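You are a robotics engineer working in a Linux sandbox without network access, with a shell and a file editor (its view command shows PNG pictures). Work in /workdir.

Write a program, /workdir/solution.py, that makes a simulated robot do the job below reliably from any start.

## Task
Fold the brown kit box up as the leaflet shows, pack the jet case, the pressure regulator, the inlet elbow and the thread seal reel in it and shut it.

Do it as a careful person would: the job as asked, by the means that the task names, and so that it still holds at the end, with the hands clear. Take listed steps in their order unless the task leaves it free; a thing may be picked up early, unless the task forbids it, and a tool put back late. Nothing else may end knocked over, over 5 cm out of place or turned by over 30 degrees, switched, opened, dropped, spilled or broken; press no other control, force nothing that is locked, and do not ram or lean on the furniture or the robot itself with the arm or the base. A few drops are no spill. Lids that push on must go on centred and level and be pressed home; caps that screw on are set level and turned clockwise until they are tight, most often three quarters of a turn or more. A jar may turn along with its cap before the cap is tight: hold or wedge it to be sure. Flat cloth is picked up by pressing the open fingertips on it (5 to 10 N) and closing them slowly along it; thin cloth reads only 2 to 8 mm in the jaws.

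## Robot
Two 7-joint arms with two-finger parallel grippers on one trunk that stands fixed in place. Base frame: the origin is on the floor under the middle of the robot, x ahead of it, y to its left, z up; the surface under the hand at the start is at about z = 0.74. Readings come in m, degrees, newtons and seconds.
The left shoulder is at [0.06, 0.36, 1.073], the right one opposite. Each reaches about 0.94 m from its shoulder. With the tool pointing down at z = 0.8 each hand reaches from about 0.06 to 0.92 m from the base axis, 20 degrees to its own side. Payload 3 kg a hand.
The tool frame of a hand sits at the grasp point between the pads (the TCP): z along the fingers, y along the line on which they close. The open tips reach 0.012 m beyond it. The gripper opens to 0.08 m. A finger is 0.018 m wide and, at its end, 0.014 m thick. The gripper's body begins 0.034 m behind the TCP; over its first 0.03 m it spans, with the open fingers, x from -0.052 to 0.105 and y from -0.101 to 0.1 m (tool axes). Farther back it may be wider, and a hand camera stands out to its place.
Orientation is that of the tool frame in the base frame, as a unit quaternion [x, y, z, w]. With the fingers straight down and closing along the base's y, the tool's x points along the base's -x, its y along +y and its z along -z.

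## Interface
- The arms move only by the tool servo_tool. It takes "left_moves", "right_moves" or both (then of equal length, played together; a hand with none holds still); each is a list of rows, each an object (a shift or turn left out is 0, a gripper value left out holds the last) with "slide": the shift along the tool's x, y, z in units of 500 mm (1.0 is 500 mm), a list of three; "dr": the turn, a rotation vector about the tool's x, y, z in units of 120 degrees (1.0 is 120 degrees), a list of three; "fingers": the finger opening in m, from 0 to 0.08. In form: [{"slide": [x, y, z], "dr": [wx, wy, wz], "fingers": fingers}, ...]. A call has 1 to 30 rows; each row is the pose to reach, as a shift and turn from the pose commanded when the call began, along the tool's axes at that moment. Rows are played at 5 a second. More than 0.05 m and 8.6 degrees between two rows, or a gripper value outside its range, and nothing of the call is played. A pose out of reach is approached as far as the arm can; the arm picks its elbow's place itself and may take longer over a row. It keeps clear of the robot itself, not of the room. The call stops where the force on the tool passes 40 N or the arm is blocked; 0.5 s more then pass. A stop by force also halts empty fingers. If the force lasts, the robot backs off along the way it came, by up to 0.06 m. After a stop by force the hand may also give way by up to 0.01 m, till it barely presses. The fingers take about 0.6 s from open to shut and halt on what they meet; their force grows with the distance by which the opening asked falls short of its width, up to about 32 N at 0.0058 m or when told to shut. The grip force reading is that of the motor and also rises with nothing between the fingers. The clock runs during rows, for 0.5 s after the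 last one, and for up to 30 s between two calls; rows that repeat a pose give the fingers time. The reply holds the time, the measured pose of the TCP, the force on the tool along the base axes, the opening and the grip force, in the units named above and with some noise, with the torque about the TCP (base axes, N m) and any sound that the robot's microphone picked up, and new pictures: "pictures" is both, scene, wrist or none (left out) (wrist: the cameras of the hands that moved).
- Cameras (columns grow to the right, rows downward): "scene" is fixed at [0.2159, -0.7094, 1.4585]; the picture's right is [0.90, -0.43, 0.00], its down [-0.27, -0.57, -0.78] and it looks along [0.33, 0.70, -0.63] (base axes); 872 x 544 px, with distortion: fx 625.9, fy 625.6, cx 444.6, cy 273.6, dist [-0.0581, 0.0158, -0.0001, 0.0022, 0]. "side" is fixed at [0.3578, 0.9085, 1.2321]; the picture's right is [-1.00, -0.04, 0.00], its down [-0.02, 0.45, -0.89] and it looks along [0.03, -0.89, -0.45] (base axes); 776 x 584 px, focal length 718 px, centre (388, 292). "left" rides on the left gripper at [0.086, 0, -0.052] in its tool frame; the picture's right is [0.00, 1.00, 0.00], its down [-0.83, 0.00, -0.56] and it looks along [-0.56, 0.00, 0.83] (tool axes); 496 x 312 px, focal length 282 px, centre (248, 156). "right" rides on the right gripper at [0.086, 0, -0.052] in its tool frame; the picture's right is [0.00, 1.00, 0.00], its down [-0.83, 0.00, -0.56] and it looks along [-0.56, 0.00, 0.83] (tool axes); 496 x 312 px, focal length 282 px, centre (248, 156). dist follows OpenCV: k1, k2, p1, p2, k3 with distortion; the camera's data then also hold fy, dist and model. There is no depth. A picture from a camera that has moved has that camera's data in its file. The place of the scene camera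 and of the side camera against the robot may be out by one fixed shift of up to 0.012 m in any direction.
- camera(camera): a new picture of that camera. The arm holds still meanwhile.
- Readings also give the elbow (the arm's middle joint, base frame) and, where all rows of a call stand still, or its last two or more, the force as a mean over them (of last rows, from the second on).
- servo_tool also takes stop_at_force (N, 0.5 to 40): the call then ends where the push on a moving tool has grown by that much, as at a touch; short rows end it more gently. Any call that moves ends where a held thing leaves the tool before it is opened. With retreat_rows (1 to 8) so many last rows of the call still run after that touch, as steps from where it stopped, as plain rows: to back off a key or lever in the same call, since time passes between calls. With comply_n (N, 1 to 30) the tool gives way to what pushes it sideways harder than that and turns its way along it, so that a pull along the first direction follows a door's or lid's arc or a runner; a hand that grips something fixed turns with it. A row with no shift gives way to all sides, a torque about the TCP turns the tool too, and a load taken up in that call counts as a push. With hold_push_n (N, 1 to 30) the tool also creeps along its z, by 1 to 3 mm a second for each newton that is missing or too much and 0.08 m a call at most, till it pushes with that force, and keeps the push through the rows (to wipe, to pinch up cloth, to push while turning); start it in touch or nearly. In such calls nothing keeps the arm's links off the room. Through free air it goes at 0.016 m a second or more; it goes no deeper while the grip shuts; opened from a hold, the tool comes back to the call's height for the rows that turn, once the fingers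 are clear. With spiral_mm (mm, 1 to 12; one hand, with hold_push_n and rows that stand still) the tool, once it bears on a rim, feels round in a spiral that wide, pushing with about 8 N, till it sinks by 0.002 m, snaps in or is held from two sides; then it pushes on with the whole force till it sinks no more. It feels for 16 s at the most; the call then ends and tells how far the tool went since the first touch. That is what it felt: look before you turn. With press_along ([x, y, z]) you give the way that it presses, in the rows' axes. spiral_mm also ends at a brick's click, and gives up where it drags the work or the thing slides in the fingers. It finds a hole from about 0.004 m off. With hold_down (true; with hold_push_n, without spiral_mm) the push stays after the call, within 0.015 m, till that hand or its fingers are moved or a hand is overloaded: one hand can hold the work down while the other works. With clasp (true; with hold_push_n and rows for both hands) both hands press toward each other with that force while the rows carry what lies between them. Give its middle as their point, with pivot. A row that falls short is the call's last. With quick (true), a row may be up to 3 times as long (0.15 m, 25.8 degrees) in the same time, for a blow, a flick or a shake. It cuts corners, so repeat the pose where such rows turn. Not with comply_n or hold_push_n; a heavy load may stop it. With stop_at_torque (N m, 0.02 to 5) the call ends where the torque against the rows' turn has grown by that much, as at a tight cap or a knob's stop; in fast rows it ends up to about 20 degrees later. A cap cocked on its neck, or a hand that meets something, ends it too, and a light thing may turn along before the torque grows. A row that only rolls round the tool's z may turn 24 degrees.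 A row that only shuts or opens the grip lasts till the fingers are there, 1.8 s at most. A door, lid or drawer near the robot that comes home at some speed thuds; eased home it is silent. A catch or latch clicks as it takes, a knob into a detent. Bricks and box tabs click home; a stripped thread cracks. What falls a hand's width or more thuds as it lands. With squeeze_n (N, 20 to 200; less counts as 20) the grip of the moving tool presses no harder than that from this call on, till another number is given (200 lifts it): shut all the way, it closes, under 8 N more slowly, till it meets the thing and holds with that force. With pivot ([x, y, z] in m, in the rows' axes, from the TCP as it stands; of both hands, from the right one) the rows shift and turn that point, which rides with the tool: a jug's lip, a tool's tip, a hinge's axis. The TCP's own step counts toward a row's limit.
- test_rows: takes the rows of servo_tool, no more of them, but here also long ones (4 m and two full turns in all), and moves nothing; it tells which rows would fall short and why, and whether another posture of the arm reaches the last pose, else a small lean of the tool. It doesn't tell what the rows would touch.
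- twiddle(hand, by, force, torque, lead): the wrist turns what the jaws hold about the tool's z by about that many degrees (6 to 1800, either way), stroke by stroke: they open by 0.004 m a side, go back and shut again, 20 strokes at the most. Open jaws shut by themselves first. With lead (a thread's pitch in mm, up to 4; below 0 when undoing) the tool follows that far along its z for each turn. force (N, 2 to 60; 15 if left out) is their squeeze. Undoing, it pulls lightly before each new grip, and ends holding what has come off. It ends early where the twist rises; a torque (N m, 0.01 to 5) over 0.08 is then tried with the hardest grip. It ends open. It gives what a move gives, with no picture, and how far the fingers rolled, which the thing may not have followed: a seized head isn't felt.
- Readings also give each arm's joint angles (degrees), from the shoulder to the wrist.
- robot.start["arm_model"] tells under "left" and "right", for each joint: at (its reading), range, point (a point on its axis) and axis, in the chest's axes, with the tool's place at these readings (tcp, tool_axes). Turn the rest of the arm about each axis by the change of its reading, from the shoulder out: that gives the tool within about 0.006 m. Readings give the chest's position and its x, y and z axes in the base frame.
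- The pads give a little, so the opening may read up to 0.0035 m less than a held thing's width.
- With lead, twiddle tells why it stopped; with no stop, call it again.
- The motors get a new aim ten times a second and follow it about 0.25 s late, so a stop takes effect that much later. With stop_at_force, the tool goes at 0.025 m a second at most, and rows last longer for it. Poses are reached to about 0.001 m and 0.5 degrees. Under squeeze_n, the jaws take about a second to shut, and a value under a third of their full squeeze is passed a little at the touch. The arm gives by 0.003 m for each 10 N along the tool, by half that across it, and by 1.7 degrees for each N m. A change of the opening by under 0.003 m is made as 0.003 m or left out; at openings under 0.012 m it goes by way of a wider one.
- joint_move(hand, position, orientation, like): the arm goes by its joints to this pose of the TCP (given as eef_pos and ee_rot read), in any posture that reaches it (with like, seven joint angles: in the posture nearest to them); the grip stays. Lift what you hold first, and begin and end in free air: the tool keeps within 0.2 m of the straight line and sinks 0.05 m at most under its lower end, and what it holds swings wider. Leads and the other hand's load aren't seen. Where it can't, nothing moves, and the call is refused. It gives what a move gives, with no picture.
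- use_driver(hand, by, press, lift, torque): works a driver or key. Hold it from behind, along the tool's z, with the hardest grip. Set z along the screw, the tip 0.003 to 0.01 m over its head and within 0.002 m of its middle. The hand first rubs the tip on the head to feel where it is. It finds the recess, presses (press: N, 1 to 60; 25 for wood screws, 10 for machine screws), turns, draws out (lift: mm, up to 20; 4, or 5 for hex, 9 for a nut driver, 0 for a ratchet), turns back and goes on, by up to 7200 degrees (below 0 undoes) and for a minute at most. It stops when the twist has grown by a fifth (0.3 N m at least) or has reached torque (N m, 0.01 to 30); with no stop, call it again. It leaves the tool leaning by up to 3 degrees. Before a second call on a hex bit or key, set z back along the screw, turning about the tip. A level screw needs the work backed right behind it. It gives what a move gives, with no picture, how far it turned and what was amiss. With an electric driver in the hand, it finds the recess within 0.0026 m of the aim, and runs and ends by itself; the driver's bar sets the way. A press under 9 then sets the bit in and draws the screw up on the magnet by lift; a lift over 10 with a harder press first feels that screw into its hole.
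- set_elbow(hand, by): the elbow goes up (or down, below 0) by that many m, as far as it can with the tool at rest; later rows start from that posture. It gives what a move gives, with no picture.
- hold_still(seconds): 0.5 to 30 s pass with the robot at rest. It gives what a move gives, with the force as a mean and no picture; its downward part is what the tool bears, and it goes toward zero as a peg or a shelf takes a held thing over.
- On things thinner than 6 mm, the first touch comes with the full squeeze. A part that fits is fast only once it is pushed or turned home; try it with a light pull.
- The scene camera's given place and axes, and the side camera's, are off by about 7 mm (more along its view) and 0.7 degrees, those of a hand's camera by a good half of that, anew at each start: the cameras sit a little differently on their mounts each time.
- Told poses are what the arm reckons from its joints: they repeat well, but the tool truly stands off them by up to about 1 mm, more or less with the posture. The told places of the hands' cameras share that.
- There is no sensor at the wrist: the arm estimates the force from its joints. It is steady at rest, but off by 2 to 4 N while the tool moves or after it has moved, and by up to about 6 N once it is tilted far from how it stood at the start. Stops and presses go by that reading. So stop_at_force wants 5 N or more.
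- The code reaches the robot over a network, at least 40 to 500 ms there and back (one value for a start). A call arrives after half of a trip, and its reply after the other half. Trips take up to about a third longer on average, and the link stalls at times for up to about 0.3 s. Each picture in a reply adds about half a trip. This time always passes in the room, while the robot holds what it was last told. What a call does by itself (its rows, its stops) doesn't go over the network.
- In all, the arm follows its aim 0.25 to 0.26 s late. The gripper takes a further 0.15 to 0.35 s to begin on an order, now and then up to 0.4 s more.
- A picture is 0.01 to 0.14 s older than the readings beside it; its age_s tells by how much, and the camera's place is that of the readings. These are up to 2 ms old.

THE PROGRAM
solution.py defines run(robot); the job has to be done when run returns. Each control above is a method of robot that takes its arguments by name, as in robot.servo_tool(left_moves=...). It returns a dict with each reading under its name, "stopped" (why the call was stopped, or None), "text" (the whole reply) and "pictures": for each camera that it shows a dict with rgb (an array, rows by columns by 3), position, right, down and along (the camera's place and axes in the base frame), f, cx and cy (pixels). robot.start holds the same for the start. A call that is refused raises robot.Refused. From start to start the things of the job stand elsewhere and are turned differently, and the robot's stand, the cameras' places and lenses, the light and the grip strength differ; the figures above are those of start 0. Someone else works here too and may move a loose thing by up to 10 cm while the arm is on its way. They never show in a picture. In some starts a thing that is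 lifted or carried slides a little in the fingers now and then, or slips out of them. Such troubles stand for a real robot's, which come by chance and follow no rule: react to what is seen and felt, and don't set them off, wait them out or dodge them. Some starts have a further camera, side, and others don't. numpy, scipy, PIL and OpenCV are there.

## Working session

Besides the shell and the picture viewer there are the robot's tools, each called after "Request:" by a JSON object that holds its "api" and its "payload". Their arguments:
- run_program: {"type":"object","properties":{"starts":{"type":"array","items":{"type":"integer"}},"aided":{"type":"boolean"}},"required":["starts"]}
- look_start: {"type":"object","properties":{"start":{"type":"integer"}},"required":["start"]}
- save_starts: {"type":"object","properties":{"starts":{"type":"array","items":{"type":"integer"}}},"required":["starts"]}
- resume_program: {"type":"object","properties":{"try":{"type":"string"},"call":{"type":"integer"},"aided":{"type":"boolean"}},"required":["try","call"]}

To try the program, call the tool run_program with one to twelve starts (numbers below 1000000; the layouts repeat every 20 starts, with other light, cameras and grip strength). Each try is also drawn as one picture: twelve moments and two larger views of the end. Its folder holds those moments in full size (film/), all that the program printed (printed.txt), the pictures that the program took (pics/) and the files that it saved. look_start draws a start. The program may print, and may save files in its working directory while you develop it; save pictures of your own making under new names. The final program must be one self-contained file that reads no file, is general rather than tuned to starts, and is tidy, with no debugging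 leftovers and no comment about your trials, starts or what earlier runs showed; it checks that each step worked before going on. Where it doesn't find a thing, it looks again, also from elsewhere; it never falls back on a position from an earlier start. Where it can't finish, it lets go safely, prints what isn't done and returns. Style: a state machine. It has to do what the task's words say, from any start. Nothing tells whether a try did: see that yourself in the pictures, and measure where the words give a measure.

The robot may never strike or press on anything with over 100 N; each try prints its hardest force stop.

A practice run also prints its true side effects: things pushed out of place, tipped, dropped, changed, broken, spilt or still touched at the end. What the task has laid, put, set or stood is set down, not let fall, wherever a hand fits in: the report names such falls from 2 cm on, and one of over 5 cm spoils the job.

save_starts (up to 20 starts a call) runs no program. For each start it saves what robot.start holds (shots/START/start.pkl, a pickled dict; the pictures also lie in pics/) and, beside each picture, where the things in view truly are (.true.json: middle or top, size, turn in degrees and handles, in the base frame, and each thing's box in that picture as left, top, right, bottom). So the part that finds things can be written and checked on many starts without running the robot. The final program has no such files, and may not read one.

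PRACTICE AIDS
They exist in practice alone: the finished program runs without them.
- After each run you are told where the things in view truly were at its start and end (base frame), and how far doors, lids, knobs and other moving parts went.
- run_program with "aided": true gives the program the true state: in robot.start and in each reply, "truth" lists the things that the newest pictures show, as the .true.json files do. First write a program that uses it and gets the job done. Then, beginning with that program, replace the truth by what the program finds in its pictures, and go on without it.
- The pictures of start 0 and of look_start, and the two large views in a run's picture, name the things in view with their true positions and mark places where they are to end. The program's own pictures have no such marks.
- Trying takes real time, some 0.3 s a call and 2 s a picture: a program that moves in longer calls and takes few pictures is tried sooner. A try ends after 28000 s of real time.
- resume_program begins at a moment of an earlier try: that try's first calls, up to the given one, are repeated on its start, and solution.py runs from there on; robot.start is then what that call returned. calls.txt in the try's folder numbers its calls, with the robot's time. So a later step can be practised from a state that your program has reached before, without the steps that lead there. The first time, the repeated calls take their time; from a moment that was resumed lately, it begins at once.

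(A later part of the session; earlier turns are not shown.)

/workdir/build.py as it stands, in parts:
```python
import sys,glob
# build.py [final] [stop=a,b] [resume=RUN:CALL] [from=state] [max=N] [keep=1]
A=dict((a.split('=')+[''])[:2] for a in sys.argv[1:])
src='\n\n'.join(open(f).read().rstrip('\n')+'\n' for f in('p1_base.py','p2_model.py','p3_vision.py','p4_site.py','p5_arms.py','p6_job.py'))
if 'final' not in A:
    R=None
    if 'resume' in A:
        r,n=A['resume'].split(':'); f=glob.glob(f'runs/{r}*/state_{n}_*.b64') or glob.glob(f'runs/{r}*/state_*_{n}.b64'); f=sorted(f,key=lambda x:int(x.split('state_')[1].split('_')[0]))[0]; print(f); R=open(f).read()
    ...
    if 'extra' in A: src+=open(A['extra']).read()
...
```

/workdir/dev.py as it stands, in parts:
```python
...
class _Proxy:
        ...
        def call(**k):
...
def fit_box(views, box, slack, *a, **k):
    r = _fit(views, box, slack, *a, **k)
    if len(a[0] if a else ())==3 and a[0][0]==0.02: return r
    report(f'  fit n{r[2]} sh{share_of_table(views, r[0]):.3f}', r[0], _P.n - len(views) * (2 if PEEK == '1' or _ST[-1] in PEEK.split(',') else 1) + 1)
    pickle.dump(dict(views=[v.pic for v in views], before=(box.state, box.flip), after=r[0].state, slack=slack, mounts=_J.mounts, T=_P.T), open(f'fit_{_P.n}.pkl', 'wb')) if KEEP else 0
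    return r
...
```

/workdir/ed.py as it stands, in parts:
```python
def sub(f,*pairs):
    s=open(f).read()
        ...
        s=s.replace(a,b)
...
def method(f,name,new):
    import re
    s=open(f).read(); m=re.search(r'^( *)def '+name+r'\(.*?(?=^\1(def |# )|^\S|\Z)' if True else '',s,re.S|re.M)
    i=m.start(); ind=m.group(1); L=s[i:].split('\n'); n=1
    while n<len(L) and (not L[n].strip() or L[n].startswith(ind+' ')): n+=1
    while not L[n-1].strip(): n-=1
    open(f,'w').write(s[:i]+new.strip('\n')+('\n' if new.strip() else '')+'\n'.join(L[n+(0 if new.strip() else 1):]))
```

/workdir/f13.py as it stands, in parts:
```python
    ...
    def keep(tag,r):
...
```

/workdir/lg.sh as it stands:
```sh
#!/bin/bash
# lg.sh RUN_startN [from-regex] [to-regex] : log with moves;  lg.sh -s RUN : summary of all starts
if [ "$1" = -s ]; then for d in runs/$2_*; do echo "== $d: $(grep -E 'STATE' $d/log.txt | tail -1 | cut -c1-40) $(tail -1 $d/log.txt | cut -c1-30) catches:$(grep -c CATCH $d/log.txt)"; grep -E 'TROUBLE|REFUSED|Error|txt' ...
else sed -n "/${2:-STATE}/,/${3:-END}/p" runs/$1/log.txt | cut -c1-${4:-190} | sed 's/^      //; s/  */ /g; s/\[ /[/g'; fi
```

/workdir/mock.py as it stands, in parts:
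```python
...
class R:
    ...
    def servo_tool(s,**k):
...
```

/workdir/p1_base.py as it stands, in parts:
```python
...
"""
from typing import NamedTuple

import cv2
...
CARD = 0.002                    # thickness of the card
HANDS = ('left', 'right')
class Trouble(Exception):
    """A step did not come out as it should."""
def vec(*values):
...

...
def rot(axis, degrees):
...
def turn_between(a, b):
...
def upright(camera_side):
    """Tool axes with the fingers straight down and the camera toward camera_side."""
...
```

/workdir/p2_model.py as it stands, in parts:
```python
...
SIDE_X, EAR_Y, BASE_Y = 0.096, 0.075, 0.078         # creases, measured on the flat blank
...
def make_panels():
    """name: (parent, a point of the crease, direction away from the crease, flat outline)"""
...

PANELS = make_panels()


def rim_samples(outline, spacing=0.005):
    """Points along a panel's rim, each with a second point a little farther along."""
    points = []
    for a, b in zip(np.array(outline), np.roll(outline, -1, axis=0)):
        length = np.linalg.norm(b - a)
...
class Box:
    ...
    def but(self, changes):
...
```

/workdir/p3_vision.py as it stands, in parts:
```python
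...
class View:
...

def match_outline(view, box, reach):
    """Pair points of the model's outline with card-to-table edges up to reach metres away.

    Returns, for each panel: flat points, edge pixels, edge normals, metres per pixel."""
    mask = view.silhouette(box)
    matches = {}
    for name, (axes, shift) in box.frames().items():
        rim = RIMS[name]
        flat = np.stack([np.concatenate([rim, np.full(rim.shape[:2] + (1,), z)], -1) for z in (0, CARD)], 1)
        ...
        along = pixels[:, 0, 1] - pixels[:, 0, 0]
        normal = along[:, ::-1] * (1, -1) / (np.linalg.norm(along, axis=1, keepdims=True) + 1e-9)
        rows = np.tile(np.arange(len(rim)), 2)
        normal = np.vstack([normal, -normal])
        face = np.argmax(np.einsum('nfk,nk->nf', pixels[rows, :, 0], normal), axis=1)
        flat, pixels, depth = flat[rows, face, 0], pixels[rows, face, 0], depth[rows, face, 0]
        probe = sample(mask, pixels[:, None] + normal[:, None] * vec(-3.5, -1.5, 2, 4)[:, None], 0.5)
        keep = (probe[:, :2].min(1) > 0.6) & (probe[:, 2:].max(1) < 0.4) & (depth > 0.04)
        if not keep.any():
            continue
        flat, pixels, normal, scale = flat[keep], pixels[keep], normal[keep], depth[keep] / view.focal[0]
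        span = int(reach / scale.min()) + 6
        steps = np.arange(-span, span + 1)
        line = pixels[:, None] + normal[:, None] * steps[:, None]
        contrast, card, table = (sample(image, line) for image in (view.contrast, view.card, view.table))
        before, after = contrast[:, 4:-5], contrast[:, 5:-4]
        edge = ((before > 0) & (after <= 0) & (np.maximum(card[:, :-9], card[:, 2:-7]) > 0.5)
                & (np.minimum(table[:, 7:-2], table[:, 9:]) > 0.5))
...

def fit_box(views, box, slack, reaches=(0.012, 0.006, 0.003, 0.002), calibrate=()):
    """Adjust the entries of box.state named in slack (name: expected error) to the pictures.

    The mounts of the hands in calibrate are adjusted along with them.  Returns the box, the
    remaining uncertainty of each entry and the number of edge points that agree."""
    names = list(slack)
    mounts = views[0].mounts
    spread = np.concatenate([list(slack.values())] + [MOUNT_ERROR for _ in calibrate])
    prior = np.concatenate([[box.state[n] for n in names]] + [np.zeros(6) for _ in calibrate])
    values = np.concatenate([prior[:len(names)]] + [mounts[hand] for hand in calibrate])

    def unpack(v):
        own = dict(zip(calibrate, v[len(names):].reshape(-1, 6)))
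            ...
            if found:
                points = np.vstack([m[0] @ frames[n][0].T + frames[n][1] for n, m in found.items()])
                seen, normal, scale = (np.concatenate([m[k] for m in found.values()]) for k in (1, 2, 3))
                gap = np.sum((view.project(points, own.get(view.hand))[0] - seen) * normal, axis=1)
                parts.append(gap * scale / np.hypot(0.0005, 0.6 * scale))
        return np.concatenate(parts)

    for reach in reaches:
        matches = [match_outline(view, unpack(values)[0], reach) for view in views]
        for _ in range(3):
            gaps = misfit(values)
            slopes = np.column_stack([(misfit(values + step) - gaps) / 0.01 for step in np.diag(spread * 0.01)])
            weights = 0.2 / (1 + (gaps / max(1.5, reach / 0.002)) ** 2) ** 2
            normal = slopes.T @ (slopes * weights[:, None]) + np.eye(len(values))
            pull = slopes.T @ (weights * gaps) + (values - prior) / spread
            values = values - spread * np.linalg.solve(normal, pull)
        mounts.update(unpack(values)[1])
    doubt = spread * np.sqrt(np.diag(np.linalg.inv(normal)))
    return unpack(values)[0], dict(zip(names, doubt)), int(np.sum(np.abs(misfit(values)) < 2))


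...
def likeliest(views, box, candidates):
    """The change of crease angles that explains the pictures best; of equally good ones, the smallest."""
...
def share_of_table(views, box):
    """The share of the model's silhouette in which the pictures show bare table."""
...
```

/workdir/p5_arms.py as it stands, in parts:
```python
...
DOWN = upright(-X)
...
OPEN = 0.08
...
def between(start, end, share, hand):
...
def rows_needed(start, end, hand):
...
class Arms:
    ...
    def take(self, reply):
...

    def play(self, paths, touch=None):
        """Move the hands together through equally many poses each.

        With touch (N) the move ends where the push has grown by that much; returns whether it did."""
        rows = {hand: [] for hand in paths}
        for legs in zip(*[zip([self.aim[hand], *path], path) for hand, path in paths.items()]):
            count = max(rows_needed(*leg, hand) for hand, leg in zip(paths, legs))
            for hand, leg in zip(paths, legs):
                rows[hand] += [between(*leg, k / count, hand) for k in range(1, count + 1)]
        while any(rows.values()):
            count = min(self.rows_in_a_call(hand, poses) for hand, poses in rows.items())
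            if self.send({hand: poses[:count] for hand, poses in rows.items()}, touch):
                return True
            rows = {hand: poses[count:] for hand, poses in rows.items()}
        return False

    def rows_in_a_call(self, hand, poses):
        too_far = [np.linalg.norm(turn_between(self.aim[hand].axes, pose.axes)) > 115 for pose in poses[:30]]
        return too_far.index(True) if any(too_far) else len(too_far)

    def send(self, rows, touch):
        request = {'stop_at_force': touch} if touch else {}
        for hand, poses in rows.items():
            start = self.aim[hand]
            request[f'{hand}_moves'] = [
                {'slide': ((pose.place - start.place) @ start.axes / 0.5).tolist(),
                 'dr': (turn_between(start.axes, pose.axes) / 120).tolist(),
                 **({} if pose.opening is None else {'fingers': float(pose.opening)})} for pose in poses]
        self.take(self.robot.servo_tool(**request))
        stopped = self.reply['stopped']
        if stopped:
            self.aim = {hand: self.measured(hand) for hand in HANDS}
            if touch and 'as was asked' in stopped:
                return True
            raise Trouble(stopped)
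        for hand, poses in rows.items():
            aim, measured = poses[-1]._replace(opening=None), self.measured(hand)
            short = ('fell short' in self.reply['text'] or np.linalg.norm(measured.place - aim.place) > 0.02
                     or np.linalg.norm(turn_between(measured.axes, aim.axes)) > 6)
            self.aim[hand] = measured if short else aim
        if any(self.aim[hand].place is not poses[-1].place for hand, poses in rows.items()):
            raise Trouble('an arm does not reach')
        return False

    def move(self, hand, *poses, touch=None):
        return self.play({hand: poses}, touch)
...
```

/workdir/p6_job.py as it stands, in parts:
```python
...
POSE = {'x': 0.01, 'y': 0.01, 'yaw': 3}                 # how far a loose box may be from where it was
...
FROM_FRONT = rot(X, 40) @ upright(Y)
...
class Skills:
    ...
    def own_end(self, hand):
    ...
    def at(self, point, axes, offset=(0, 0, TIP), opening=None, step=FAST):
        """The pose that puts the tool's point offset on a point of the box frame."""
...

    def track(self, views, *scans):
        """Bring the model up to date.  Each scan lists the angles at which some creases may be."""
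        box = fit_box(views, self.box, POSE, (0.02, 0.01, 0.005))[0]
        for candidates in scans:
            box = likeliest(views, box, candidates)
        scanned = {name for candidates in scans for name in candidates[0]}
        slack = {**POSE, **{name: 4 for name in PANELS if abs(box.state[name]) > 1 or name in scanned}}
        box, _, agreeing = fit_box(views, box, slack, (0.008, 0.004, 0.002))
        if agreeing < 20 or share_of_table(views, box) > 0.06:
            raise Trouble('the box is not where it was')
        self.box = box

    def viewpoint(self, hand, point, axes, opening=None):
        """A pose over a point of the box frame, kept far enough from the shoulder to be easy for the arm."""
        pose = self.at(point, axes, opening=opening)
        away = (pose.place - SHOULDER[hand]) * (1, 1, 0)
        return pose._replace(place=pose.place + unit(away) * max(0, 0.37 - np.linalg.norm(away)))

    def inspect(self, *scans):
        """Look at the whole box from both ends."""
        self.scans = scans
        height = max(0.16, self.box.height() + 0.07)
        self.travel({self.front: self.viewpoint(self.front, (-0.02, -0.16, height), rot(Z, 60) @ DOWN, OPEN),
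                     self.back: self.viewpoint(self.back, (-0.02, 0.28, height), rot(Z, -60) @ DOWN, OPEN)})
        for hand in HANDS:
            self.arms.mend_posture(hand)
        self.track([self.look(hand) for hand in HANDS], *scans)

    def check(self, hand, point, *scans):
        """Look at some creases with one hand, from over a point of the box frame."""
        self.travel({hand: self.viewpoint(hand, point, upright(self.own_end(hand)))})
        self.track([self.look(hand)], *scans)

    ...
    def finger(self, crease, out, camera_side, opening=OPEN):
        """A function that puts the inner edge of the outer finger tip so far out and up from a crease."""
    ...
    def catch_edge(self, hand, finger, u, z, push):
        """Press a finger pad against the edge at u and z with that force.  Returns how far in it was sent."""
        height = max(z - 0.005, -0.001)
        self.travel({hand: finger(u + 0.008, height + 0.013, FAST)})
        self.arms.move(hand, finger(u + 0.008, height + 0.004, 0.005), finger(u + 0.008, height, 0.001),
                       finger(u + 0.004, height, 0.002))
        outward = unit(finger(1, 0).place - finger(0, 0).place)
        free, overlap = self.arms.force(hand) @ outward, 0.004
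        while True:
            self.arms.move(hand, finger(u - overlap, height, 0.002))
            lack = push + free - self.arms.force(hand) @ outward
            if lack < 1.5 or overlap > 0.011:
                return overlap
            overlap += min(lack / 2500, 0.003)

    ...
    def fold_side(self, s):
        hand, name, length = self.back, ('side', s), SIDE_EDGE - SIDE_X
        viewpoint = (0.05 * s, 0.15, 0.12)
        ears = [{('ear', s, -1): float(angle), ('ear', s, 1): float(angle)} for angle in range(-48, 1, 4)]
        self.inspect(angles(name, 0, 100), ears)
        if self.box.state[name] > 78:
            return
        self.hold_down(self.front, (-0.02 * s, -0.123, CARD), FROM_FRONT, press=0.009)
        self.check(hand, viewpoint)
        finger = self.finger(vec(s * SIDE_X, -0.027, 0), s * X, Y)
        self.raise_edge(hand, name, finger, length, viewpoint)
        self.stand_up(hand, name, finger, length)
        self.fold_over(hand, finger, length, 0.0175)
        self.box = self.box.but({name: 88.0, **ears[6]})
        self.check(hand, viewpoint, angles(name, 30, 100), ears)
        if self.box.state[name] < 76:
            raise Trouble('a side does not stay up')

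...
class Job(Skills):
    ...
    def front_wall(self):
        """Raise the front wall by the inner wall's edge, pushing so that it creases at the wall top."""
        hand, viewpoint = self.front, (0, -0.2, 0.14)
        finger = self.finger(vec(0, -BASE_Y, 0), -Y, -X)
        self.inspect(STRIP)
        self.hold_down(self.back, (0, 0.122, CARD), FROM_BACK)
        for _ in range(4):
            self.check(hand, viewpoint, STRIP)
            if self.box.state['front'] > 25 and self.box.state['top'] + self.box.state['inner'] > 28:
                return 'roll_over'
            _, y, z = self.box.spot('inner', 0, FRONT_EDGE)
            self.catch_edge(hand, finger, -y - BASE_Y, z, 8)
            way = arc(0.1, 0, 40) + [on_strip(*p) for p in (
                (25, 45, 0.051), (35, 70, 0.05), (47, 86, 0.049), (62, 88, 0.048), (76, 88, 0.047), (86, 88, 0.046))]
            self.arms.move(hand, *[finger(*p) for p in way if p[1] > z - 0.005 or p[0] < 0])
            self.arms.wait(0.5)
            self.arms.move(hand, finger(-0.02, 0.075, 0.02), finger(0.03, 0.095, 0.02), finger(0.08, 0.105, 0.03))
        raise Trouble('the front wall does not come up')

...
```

```bash
cd /workdir && grep -n "hold(" f6.py f10.py f5.py | cut -c1-200; python3 - <<'E'
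from ed import *
sub('p1_base.py',"from typing import NamedTuple\n","import re\nfrom typing import NamedTuple\n")
sub('p2_model.py',"PANELS = make_panels()\n","""PANELS = make_panels()


def hangs_on(name, creases):
    \"\"\"Whether a panel moves with one of those creases.\"\"\"
    return name is not None and (name in creases or hangs_on(PANELS[name][0], creases))
""")
sub('p3_vision.py',"def match_outline(view, box, reach):","def match_outline(view, box, reach, unknown=()):",
"        if not keep.any():\n","        if not keep.any() or hangs_on(name, unknown):\n",
"calibrate=()):","calibrate=(), unknown=()):",
"""    The mounts of the hands in calibrate are adjusted along with them.  Returns the box, the
    remaining uncertainty of each entry and the number of edge points that agree.""",
"""    The mounts of the hands in calibrate are adjusted along with them; panels that hang on an unknown
    crease are left out.  Returns the box and the number of edge points that agree.""",
"match_outline(view, unpack(values)[0], reach)","match_outline(view, unpack(values)[0], reach, unknown)",
"""    doubt = spread * np.sqrt(np.diag(np.linalg.inv(normal)))
    return unpack(values)[0], dict(zip(names, doubt)), int""","""    return unpack(values)[0], int""")
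sub('dev.py',"n{r[2]}","n{r[1]}","if len(a[0] if a else ())==3 and a[0][0]==0.02: return r","if 'unknown' in k: return r")
f='p5_arms.py'
method(f,'play','''
    def play(self, paths, touch=None):
        """Move the hands together through equally many poses each.

        With touch (N) the move ends where the push has grown by that much; returns whether it did."""
        rows = {hand: [] for hand in paths}
        for legs in zip(*[zip([self.aim[hand], *path], path) for hand, path in paths.items()]):
            count = max(rows_needed(*leg, hand) for hand, leg in zip(paths, legs))
            for hand, leg in zip(paths, legs):
                rows[hand] += [between(*leg, k / count, hand) for k in range(1, count + 1)]
        while any(rows.values()):
            count = min(self.rows_in_a_call(hand, poses) for hand, poses in rows.items())
            earlier = dict(self.aim)
            stopped = self.send({hand: poses[:count] for hand, poses in rows.items()}, touch)
            if not stopped:
                rows = {hand: poses[count:] for hand, poses in rows.items()}
            elif touch and 'as was asked' in stopped:
                return True
            elif 'left the tool' in stopped:
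                # Card that slides off the fingers ends the call and lets the other hand's push go: take both up again.
                for hand in set(HANDS) - set(paths):
                    self.move(hand, earlier[hand]._replace(step=0.002))
                row = re.search(r'row (\\d+)', stopped)
                played = int(row.group(1)) - 1 if row else count - 1
                return self.play({hand: poses[played:] for hand, poses in rows.items()}, touch)
            else:
                raise Trouble(stopped)
        return False
''')
method(f,'send','''
    def send(self, rows, touch):
        """Play one call.  Returns why it was stopped, or None."""
        request = {'stop_at_force': touch} if touch else {}
        for hand, poses in rows.items():
            start = self.aim[hand]
            request[f'{hand}_moves'] = [
                {'slide': ((pose.place - start.place) @ start.axes / 0.5).tolist(),
                 'dr': (turn_between(start.axes, pose.axes) / 120).tolist(),
                 **({} if pose.opening is None else {'fingers': float(pose.opening)})} for pose in poses]
        self.take(self.robot.servo_tool(**request))
        if self.reply['stopped']:
            self.aim = {hand: self.measured(hand) for hand in HANDS}
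            return self.reply['stopped']
        short = [hand for hand, poses in rows.items() if self.fell_short(hand, poses[-1])]
        for hand, poses in rows.items():
            self.aim[hand] = self.measured(hand) if hand in short else poses[-1]._replace(opening=None)
        return f'the {short[0]} arm does not reach' if short else None

    def fell_short(self, hand, pose):
        measured = self.measured(hand)
        if f'{hand} hand out of reach' in self.reply['text']:
            return np.linalg.norm(measured.place - pose.place) > 0.003 or np.linalg.norm(turn_between(measured.axes, pose.axes)) > 2
        return np.linalg.norm(measured.place - pose.place) > 0.025
''')
f='p6_job.py'
method(f,'track','''
    def track(self, views, *scans):
        """Bring the model up to date.  Each scan lists the angles at which some creases may be."""
        scanned = {name for candidates in scans for name in candidates[0]}
        pose = {key: slack * (0.4 if self.holding else 1) for key, slack in POSE.items()}
        box = fit_box(views, self.box, pose, (0.015, 0.008, 0.004), unknown=scanned)[0]
        for candidates in scans:
            box = likeliest(views, box, candidates)
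        creases = {name: 4 for name in PANELS if abs(box.state[name]) > 2 or name in scanned}
        box, agreeing = fit_box(views, box, {**pose, **creases}, (0.008, 0.004, 0.002))
        if agreeing < 20 or share_of_table(views, box) > 0.06:
            raise Trouble('the box is not where it was')
        self.box = box
''')
sub(f,"self.viewpoint(hand, point, upright(self.own_end(hand)))","self.viewpoint(hand, point, upright(self.own_end(hand)))",
"def viewpoint(self, hand, point, axes, opening=None):","def viewpoint(self, hand, point, axes):",
"pose = self.at(point, axes, opening=opening)\n        away","pose = self.at(point, axes, opening=0.0)\n        away",
"rot(Z, 60) @ DOWN, OPEN)","rot(Z, 60) @ DOWN)","rot(Z, -60) @ DOWN, OPEN)","rot(Z, -60) @ DOWN)",
"box, _, agreeing = fit_box","box, agreeing = fit_box",
"viewpoint = (0.05 * s, 0.15, 0.12)","viewpoint = (0, 0.2, 0.16)",
"(-0.02 * s, -0.123, CARD), FROM_FRONT,","(-0.02 * s, -0.123, CARD), rot(X, 45) @ upright(Y),",
"vec(s * SIDE_X, -0.027, 0)","vec(s * SIDE_X, -0.017, 0)",
"height = max(z - 0.005, -0.001)","height = z - 0.005 if z > 0.013 else -0.001",
"(47, 86, 0.049), (62, 88, 0.048), (76, 88, 0.047), (86, 88, 0.046))]","(47, 86, 0.049), (58, 88, 0.048))]",
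"if p[1] > z - 0.005 or p[0] < 0])","if p[1] > z - 0.013 or p[0] < 0])",
"finger(-0.02, 0.075, 0.02), finger(0.03, 0.095, 0.02), finger(0.08, 0.105, 0.03))","finger(0.03, 0.09, 0.015), finger(0.08, 0.105, 0.03))\n            self.box = self.box.but({'front': 30.0, 'top': 45.0})",
"self.box.state['front'] > 25 and","self.box.state['front'] > 18 and",
"""        hand, viewpoint = self.front, (0, -0.2, 0.14)
        finger""","""        hand, viewpoint = self.front, (0, -0.2, 0.17)
        finger""","""        hand, viewpoint = self.front, (0, -0.2, 0.14)

""","""        hand, viewpoint = self.front, (0, -0.2, 0.17)

""")
E
cat f10.py; python3 build.py && python3 mock.py 7
```

```text
f6.py:27:    hold(b,'right',(-0.01,0.155,0.002),RR,off,0.009)
f6.py:32:    hold(b,'right',(0,-0.076,0.054),RR,off,0.008)
f10.py:25:    hold(b,'right',(-0.01,0.155,0.002),RR,off,0.009)
f10.py:35:    hold(b,'right',(0,-0.076,0.053),rot(X,38)@frame(-Z,-Y),(0.0088,0,TIP),0.008)
f5.py:28:        hold(b,'left',(0,0.295,0.002),RL,(-0.0088,0,TIP),0.009)
DOWN=frame(-Z,-X)
def lidpt(T,BW,s,n=0):
    return V(0,0.078+0.051*cs(BW)[0]+s*cs(T)[0]-n*cs(T)[1],0.001+0.051*cs(BW)[1]+s*cs(T)[1]+n*cs(T)[0])
def lift(b,h,hinge,out,L,cam,name,w=0.08,a1=50):
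    hinge=V(*hinge); out=V(*out)
    R=rot(np.cross(Z,out),np.degrees(0.0025/w))@frame(-Z,cam)
    sg=np.sign(R[:,1]@out); off=(0,w/2*sg,TIP)
    P=lambda u,z,st=0.04: b.at(hinge+out*u+Z*(z+0.0005),R,off)+(w,st)
    r=L-0.005
    b.go(h,P(L+0.007,0.09),P(L+0.007,0.01)); b.sync(h)
    for k in range(3):
        b.go(h,P(L+0.007,0.003,0.01),P(L+0.007,-0.001,0.001),P(r+0.001,-0.001,0.002),*[P(r*cs(a)[0],r*cs(a)[1],0.01) for a in np.linspace(0,a1,int(a1/5)+1)],log=True)
        A=b.see('s',(h,))
        if A.get(name,0)>30: break
        b.go(h,P(L+0.007,0.04))
    return P
def run(robot):
    b=Bot(robot); b.setbox((0.559,-0.032),21); h='left'
    RR=rot(X,40)@frame(-Z,Y); off=(-0.0088,0,TIP)
    print(b.last['left_joint angles'],b.last['right_joint angles'])
    b.go('right',b.at((0,-0.15,0.17),DOWN)); b.go(h,b.at((0,0.27,0.2),DOWN)); print(b.last['left_joint angles'])
    try: home(b,h,b.at((0,0.27,0.2),DOWN))
    except robot.Refused as e: print(e)
    b.go('right',b.at((0,0.12,0.13),RR))
    hold(b,'right',(-0.01,0.155,0.002),RR,off,0.009)
    P=lift(b,'left',(0.05,0.2762,0),(0,1,0),0.043,-X,'FL',0.06,45)
    b.go(h,*[P(r*cs(a)[0],r*cs(a)[1],0.01) for a,r in ((50,0.039),(58,0.0395),(66,0.04),(75,0.04))],log=True); b.see('75',('left',))
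    b.go(h,P(0.02,0.05,0.01),P(0.05,0.04,0.02),P(0.05,0.012,0.02)); b.see('let',('left',))
    b.go(h,*[P(0.043*cs(a)[0],0.043*cs(a)[1]-0.012+0.001,0.01) for a in (30,40,50,60,70,80,90)],log=True); b.see('hook',('left',))
    def G(T,t,g,n=0.03,st=0.02,ds=0.0):
        return b.at(lidpt(T,T,0.1472+ds)+rot(X,t)@V(0,0,n)+0.05*X,rot(X,t)@DOWN,(0,0,0))+(g,st)
    b.go(h,P(0.001,0.02),G(0,0,0.03,st=0.02)); b.go(h,G(0,0,0.0),log=True); b.see('pinch',('left',))
    if b.last['left_gripper_width']<0.001: return
    b.by('right',[0,0,0.1]); b.go('right',b.at((0,-0.15,0.2),frame(-Z,Y))); home(b,'right',b.at((0,-0.15,0.2),frame(-Z,-Y)),(20,20,5,120,0,40,-80))
    hold(b,'right',(0,-0.076,0.053),rot(X,38)@frame(-Z,-Y),(0.0088,0,TIP),0.008)
    b.go(h,*[G(T,t,0.0,ds=0.002) for T,t in ((10,5),(20,5),(30,5),(40,5),(50,10),(60,10),(70,10),(80,10),(88,10))],log=True); b.wait(1); b.see(88,('scene','side'))
    b.go(h,*[G(T,t,0.0,ds=0.001) for T,t in ((75,10),(60,15),(45,30),(30,45))],log=True); b.wait(1); b.see(30,('scene','side'))
    b.go(h,G(30,10,0.0),G(30,0,0.0)); b.go(h,G(30,0,0.05)); b.go(h,G(30,0,0.05,0.09)); b.see('rel',('scene','side'))
    def Q(T,BW,s,p,st=0.015,d=0):
        return b.at(lidpt(T,BW,s,d-0.001),rot(X,-p)@frame(-Z,Y),(-0.0088,0,TIP))+(0.07,st)
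    b.go(h,b.at((0,0.33,0.22),frame(-Z,Y))+(0.07,),Q(20,20,0.22,45,0.04),Q(20,20,0.14,45,0.02)); b.see('under',('scene',))
    b.go(h,*[Q(T,T,s,p) for T,s,p in ((35,0.135,45),(50,0.13,45))],log=True); A=b.see('50',('scene','side'))
    if A.get('LID',0)>25: return
    b.go(h,*[Q(T,T,s,45) for T,s in ((65,0.125),(80,0.115),(88,0.09),(92,0.065))],log=True); b.see('90',('scene','side'))
    b.go(h,*[Q(T,90,0.055,p) for T,p in ((102,45),(110,45),(120,45),(130,40))],log=True); b.see(130,('scene','side'))
    H=lambda y,z,p=15,st=0.01: b.at((0,y,z),rot(X,p)@frame(-Z,-Y),(-0.0088,0,TIP))+(0.08,st)
    b.by('right',[0,0,0.012]); b.go('right',H(-0.125,0.07,30,0.03),H(-0.125,0.062))
    b.go(h,*[Q(T,90,0.055,p,0.006) for T,p in ((140,40),(150,38),(156,38))],log=True); b.see(156,('scene','right'))
#0 t0 STATE survey;#6 t4 STATE calibrate;#18 t16 STATE clear;#30 t38 STATE clear;#41 t54 STATE clear;#41 t54 STATE near_side;#66 t102 STATE shift;#75 t120 STATE shift;#78 t123 STATE far_side;#103 t168 STATE ears;#142 t245 STATE ears;#146 t252 STATE front_wall;#165 t288 STATE roll_over;#180 t315 STATE back_wall;#213 t390 STATE wings;#265 t480 STATE flap;#281 t519 STATE pack;#296 t546 STATE pack;#310 t571 STATE pack;#324 t594 STATE pack;#338 t617 STATE pack;#338 t617 STATE shut;#353 t652 STATE verify;The box is folded, packed and shut.
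time 657.2999999999992 pics 67
```

```bash
cd /workdir && python3 build.py resume=047_start3:215 peek=roll_over,back_wall,wings,flap,shut,verify max=0
```

```text
runs/047_start3/state_215_roll_over.b64
```

Request:
{"api": "resume_program", "payload": {"try": "047_start3", "call": 215, "aided": true}}

```text
start 3: the program ran to its end; ended at 379 s after 13 calls; force stops 0; side effects: kit box back is still touched; picture: runs/048_start3/film.png
truly, at the start (base frame, m): brown kit box middle [0.452, -0.16, 0.741], turned -12.0 degrees; jet case middle [0.412, -0.441, 0.75], turned -152.0 degrees; brown kit box inside top [0.452, -0.159, 0.742], turned -12.0 degrees; pressure regulator middle [0.648, -0.521, 0.751], turned -42.0 degrees; inlet elbow middle [0.393, 0.168, 0.75], turned 80.0 degrees; thread seal reel middle [0.458, 0.314, 0.749], turned 142.0 degrees; brown kit box lid middle [0.494, 0.038, 0.741], turned to 0.0 degrees (shut 90.0, open 0.0); brown kit box right lid wing middle [0.604, 0.018, 0.741], turned to 0.0 degrees (shut 90.0, open 0.0); brown kit box lid flap middle [0.513, 0.131, 0.741], turned to 0.0 degrees (shut 90.0, open 0.0); brown kit box back wall middle [0.473, -0.059, 0.741], turned to -0.0 degrees (shut 90.0, open 0.0); brown kit box left lid wing middle [0.385, 0.064, 0.741], turned to 0.0 degrees (shut 90.0, open 0.0); brown kit box right back ear middle [0.592, -0.085, 0.741], turned to 0.0 degrees (shut 90.0, open 0.0); leaflet middle [0.754, -0.083, 0.873], turned -87.0 degrees; brown kit box inner wall middle [0.419, -0.316, 0.741], turned to -0.0 degrees (shut 90.0, open 0.0); brown kit box left back ear middle [0.354, -0.034, 0.741], turned to 0.0 degrees (shut 90.0, open 0.0); brown kit box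 wall top middle [0.424, -0.289, 0.741], turned to -0.0 degrees (shut 90.0, open 0.0)
truly, at the end (base frame, m): brown kit box middle [0.437, -0.048, 0.741], turned 1.0 degrees; jet case middle [0.412, -0.441, 0.75], turned -152.0 degrees; brown kit box inside top [0.437, -0.046, 0.742], turned 1.0 degrees; pressure regulator middle [0.648, -0.521, 0.751], turned -42.0 degrees; inlet elbow middle [0.569, 0.39, 0.75], turned 90.0 degrees; thread seal reel middle [0.459, 0.39, 0.749], turned 172.0 degrees; brown kit box inner wall middle [0.439, -0.12, 0.768], turned to 96.3 degrees (shut 90.0, open 0.0); brown kit box front wall middle [0.439, -0.126, 0.767], turned to 89.5 degrees (shut 90.0, open 0.0); brown kit box wall top middle [0.439, -0.123, 0.792], turned to 82.8 degrees (shut 90.0, open 0.0); brown kit box back wall middle [0.435, 0.056, 0.741], turned to -0.1 degrees (shut 90.0, open 0.0); brown kit box right front ear middle [0.505, -0.122, 0.766], turned to 89.6 degrees (shut 90.0, open 0.0); brown kit box left front ear middle [0.372, -0.124, 0.766], turned to 89.6 degrees (shut 90.0, open 0.0); brown kit box right back ear middle [0.504, 0.034, 0.766], turned to 79.2 degrees (shut 90.0, open 0.0); brown kit box lid middle [0.433, 0.155, 0.742], turned to 0.6 degrees (shut 90.0, open 0.0); brown kit box left back ear middle [0.367, 0.032, 0.766], turned to 78.9 degrees (shut 90.0, open 0.0); brown kit box right side middle [0.533, -0.046, 0.767], turned to 90.3 degrees (shut 90.0, open 0.0)
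truly, parts that move: brown kit box lid turns from 90 (shut) to 0 (open) degrees: 0 at the start, 0 to 1.6 on the way, 0.6 at the end; brown kit box right lid wing turns from 90 (shut) to 0 (open) degrees: 0 at the start, 0 to 0.3 on the way, 0.3 at the end; brown kit box lid flap turns from 90 (shut) to 0 (open) degrees: 0 at the start, 0 to 0.3 on the way, 0.2 at the end; brown kit box back wall turns from 90 (shut) to 0 (open) degrees: -0 at the start, -2.2 to 0.5 on the way, -0.1 at the end; brown kit box left lid wing turns from 90 (shut) to 0 (open) degrees: 0 at the start, 0 to 0.2 on the way, 0.2 at the end; brown kit box right back ear turns from 90 (shut) to 0 (open) degrees: 0 at the start, -50.4 to 148.1 on the way, 79.2 at the end; brown kit box inner wall turns from 90 (shut) to 0 (open) degrees: -0 at the start, -0 to 108.4 on the way, 96.3 at the end; brown kit box left back ear turns from 90 (shut) to 0 (open) degrees: 0 at the start, -59.7 to 147.4 on the way, 78.9 at the end
stopped by harness ['roll_over']
```

```bash
cd /workdir; ./lg.sh 048_start3 STATE END 190 | sed -E 's/ (Sf|Sn|E[fn][FB])=[-0-9\/]+//g'
```

```text
#215 t355 STATE roll_over
#216 t360 s r [-0.2 -194.9 50.7] F[-1.8 -0.6 -2. ] w59.5 q[32 19 -24 148 84 48 -68] B[0.436, -0.047, 0.741]1.0 IW=3 WT=46 RBE=79 LBE=79 FW=32 LFE=81 RFE=80
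#217 t366 s r [-0.5 -67.1 27.5] F[-0.5 0.9 2. ] w24.2 q[68 27 -28 142 43 18 1] IW=56 FW=90 WT=99 LFE=91 RFE=91 LS=90
#217 t366 txt ['stopped in row 25 (right hand): the held thing left the tool; the commanded pose is now the measured one']
#218 t367 s l [0.1 122.4 17.2] F[0. 2.9 29. ] w79.7 q[25 28 7 137 104 31 22]
#219 t368 s r [-0.3 -68.5 26.9] F[-1.4 4.4 2.5] w23.8 q[68 27 -27 142 44 18 0] IW=58
#220 t370 s r [0.7 -76.3 29. ] F[-3. -5.6 8.6] w7.7 q[68 27 -28 142 43 18 0] IW=108 WT=72 RS=90
#222 t372 s r [0.8 -76.2 29. ] F[-0.1 0.5 3.8] w8.2 q[73 28 -33 142 37 20 7] IW=103 WT=77
#224 t374 s r [0.9 -75.8 29.7] F[-0.9 4.4 1.9] w9.3 q[79 31 -38 141 32 23 13] IW=98 WT=83
#224 t374 txt ['heard: click, click']
#226 t376 s r [0.8 -75.9 28.2] F[-5.7 1. 13.5] w9.4 q[79 31 -38 141 32 23 13]
#228 t379 s r [1.4 -75.8 31.6] F[-0.2 0.1 0.5] w30.2 q[77 29 -36 142 33 22 11]
#228 t379 txt ["right hand out of reach, approached as far as the arm can: row 1 (row 1: the arm can't take that pose from this posture; short by 0.0 m and 3.0 degrees)"]
#228 t379 TROUBLE roll_over the right arm does not reach ['roll_over', 'grip', 'move', 'play']
#228 t379 END
```

```bash
cd /workdir && grep -rhoE "[a-z]+ hand out of reach.{0,260}" runs/*/printed.txt runs/*/log.txt runs/*/calls.txt 2>/dev/null | sort | uniq -c | sort -rn | head -12; grep -rhoE ".{0,80}(fell|falls) short.{0,120}" runs/*/printed.txt runs/*/log.txt runs/*/calls.txt | sort | uniq | head -5; tail -3 runs/048_start3/calls.txt | cut -c1-300
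```

```text
      6 right hand out of reach, approached as far as the arm can: row 1']
      1 right hand out of reach, approached as far as the arm can: row 1 (row 1: the arm can't take that pose from this posture; short by 0.0 m and 3.0 degrees)"]
      1 left hand out of reach, approached as far as the arm can: row 6 (row 6: the arm would meet the other arm; short by 0.005 m and 0.0 degrees)']
      1 left hand out of reach, approached as far as the arm can: row 1']
226 375.6 s servo_tool
227 376.8 s hold_still
228 379.4 s servo_tool
```

```bash
cd /workdir && python3 - <<'E'
from ed import *
f='p5_arms.py'
method(f,'play','''
    def play(self, paths, touch=None):
        """Move the hands together through equally many poses each.

        With touch (N) the move ends where the push has grown by that much; returns whether it did."""
        rows = {hand: [] for hand in paths}
        for legs in zip(*[zip([self.aim[hand], *path], path) for hand, path in paths.items()]):
            count = max(rows_needed(*leg, hand) for hand, leg in zip(paths, legs))
            for hand, leg in zip(paths, legs):
                rows[hand] += [between(*leg, k / count, hand) for k in range(1, count + 1)]
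        while any(rows.values()):
            count = min(self.rows_in_a_call(hand, poses) for hand, poses in rows.items())
            earlier = dict(self.aim)
            hitch = self.send({hand: poses[:count] for hand, poses in rows.items()}, touch)
            if not hitch:
                rows = {hand: poses[count:] for hand, poses in rows.items()}
                continue
            if touch and 'as was asked' in hitch:
                return True
            row = min(count, max(map(int, re.findall(r'\\d+', hitch.split('(')[0])), default=count))
            if 'left the tool' in hitch:
                # Card that slides off the fingers ends the call and lets the other hand's push go: take both up again.
                for hand in set(HANDS) - set(paths):
                    self.move(hand, earlier[hand]._replace(step=0.002))
                return self.play({hand: poses[row - 1:] for hand, poses in rows.items()}, touch)
            if 'out of reach' in hitch and all(self.is_near(hand, poses[row - 1]) for hand, poses in rows.items()
                                               if hand in hitch):
                return self.play({hand: poses[row:] for hand, poses in rows.items()}, touch)
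            raise Trouble(hitch)
        return False

    def is_near(self, hand, pose):
        place, axes = self.measured(hand)[:2]
        return np.linalg.norm(place - pose.place) < 0.008 and np.linalg.norm(turn_between(axes, pose.axes)) < 7
''')
method(f,'send','''
    def send(self, rows, touch):
        """Play one call.  Returns why it ended early, or None."""
        request = {'stop_at_force': touch} if touch else {}
        for hand, poses in rows.items():
            start = self.aim[hand]
            request[f'{hand}_moves'] = [
                {'slide': ((pose.place - start.place) @ start.axes / 0.5).tolist(),
                 'dr': (turn_between(start.axes, pose.axes) / 120).tolist(),
                 **({} if pose.opening is None else {'fingers': float(pose.opening)})} for pose in poses]
        self.take(self.robot.servo_tool(**request))
        if self.reply['stopped']:
            self.aim = {hand: self.measured(hand) for hand in HANDS}
            return self.reply['stopped']
        short = next((line for line in self.reply['text'].splitlines() if 'out of reach' in line), None)
        for hand, poses in rows.items():
            self.aim[hand] = self.measured(hand) if short else poses[-1]._replace(opening=None)
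        return short
''')
method(f,'fell_short','')
E
python3 build.py resume=047_start3:215 peek=roll_over,back_wall,wings,flap,shut,verify max=0
```

```text
runs/047_start3/state_215_roll_over.b64
```

Request:
{"api": "resume_program", "payload": {"try": "047_start3", "call": 215, "aided": true}}

```text
start 3: the program ran to its end; ended at 379 s after 13 calls; force stops 0; side effects: kit box back is still touched; picture: runs/049_start3/film.png
truly, at the start (base frame, m): brown kit box middle [0.452, -0.16, 0.741], turned -12.0 degrees; jet case middle [0.412, -0.441, 0.75], turned -152.0 degrees; brown kit box inside top [0.452, -0.159, 0.742], turned -12.0 degrees; pressure regulator middle [0.648, -0.521, 0.751], turned -42.0 degrees; inlet elbow middle [0.393, 0.168, 0.75], turned 80.0 degrees; thread seal reel middle [0.458, 0.314, 0.749], turned 142.0 degrees; brown kit box lid middle [0.494, 0.038, 0.741], turned to 0.0 degrees (shut 90.0, open 0.0); brown kit box right lid wing middle [0.604, 0.018, 0.741], turned to 0.0 degrees (shut 90.0, open 0.0); brown kit box lid flap middle [0.513, 0.131, 0.741], turned to 0.0 degrees (shut 90.0, open 0.0); brown kit box back wall middle [0.473, -0.059, 0.741], turned to -0.0 degrees (shut 90.0, open 0.0); brown kit box left lid wing middle [0.385, 0.064, 0.741], turned to 0.0 degrees (shut 90.0, open 0.0); brown kit box right back ear middle [0.592, -0.085, 0.741], turned to 0.0 degrees (shut 90.0, open 0.0); leaflet middle [0.754, -0.083, 0.873], turned -87.0 degrees; brown kit box inner wall middle [0.419, -0.316, 0.741], turned to -0.0 degrees (shut 90.0, open 0.0); brown kit box left back ear middle [0.354, -0.034, 0.741], turned to 0.0 degrees (shut 90.0, open 0.0); brown kit box wall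 top middle [0.424, -0.289, 0.741], turned to -0.0 degrees (shut 90.0, open 0.0)
truly, at the end (base frame, m): brown kit box middle [0.437, -0.047, 0.741], turned 1.0 degrees; jet case middle [0.412, -0.441, 0.75], turned -152.0 degrees; brown kit box inside top [0.437, -0.046, 0.742], turned 1.0 degrees; pressure regulator middle [0.648, -0.521, 0.751], turned -42.0 degrees; inlet elbow middle [0.569, 0.39, 0.75], turned 90.0 degrees; thread seal reel middle [0.459, 0.39, 0.749], turned 172.0 degrees; brown kit box inner wall middle [0.438, -0.119, 0.768], turned to 96.6 degrees (shut 90.0, open 0.0); brown kit box front wall middle [0.438, -0.126, 0.767], turned to 89.5 degrees (shut 90.0, open 0.0); brown kit box wall top middle [0.438, -0.123, 0.792], turned to 82.5 degrees (shut 90.0, open 0.0); brown kit box back wall middle [0.435, 0.056, 0.741], turned to -0.1 degrees (shut 90.0, open 0.0); brown kit box left front ear middle [0.371, -0.124, 0.766], turned to 89.6 degrees (shut 90.0, open 0.0); brown kit box right back ear middle [0.504, 0.034, 0.766], turned to 79.2 degrees (shut 90.0, open 0.0); brown kit box lid middle [0.433, 0.155, 0.742], turned to 0.6 degrees (shut 90.0, open 0.0); brown kit box left back ear middle [0.366, 0.032, 0.766], turned to 78.9 degrees (shut 90.0, open 0.0); brown kit box right side middle [0.533, -0.046, 0.767], turned to 90.5 degrees (shut 90.0, open 0.0); brown kit box left side middle [0.341, -0.049, 0.767], turned to 90.6 degrees (shut 90.0, open 0.0)
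truly, parts that move: brown kit box lid turns from 90 (shut) to 0 (open) degrees: 0 at the start, 0 to 0.9 on the way, 0.6 at the end; brown kit box right lid wing turns from 90 (shut) to 0 (open) degrees: 0 at the start, 0 to 0.3 on the way, 0.3 at the end; brown kit box lid flap turns from 90 (shut) to 0 (open) degrees: 0 at the start, 0 to 0 on the way, 0 at the end; brown kit box back wall turns from 90 (shut) to 0 (open) degrees: -0 at the start, -0.1 to 0.3 on the way, -0.1 at the end; brown kit box left lid wing turns from 90 (shut) to 0 (open) degrees: 0 at the start, 0 to 0.2 on the way, 0.2 at the end; brown kit box right back ear turns from 90 (shut) to 0 (open) degrees: 0 at the start, 0 to 79.3 on the way, 79.2 at the end; brown kit box inner wall turns from 90 (shut) to 0 (open) degrees: -0 at the start, -0 to 108.6 on the way, 96.6 at the end; brown kit box left back ear turns from 90 (shut) to 0 (open) degrees: 0 at the start, 0 to 79 on the way, 78.9 at the end
stopped by harness ['roll_over']
```

```bash
cd /workdir; ./lg.sh 049_start3 '#228' END 230 | sed -E 's/ (Sf|Sn|E[fn][FB])=[-0-9\/]+//g'
```

```text
#228 t379 s r [1. -75.5 31.7] F[0.2 0.3 0.3] w30.1 q[77 29 -36 142 34 22 11]
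#228 t379 txt ["right hand out of reach, approached as far as the arm can: row 1 (row 1: the arm can't take that pose from this posture; short by 0.0 m and 3.0 degrees)"]
#228 t379 TROUBLE roll_over right hand out of reach, approached as far as the arm can: row 1 (row 1: the arm can't take that pose from this posture; short by 0.0 m and 3.0 degrees) ['roll_over', 'grip', 'move', 'play']
#228 t379 END
```

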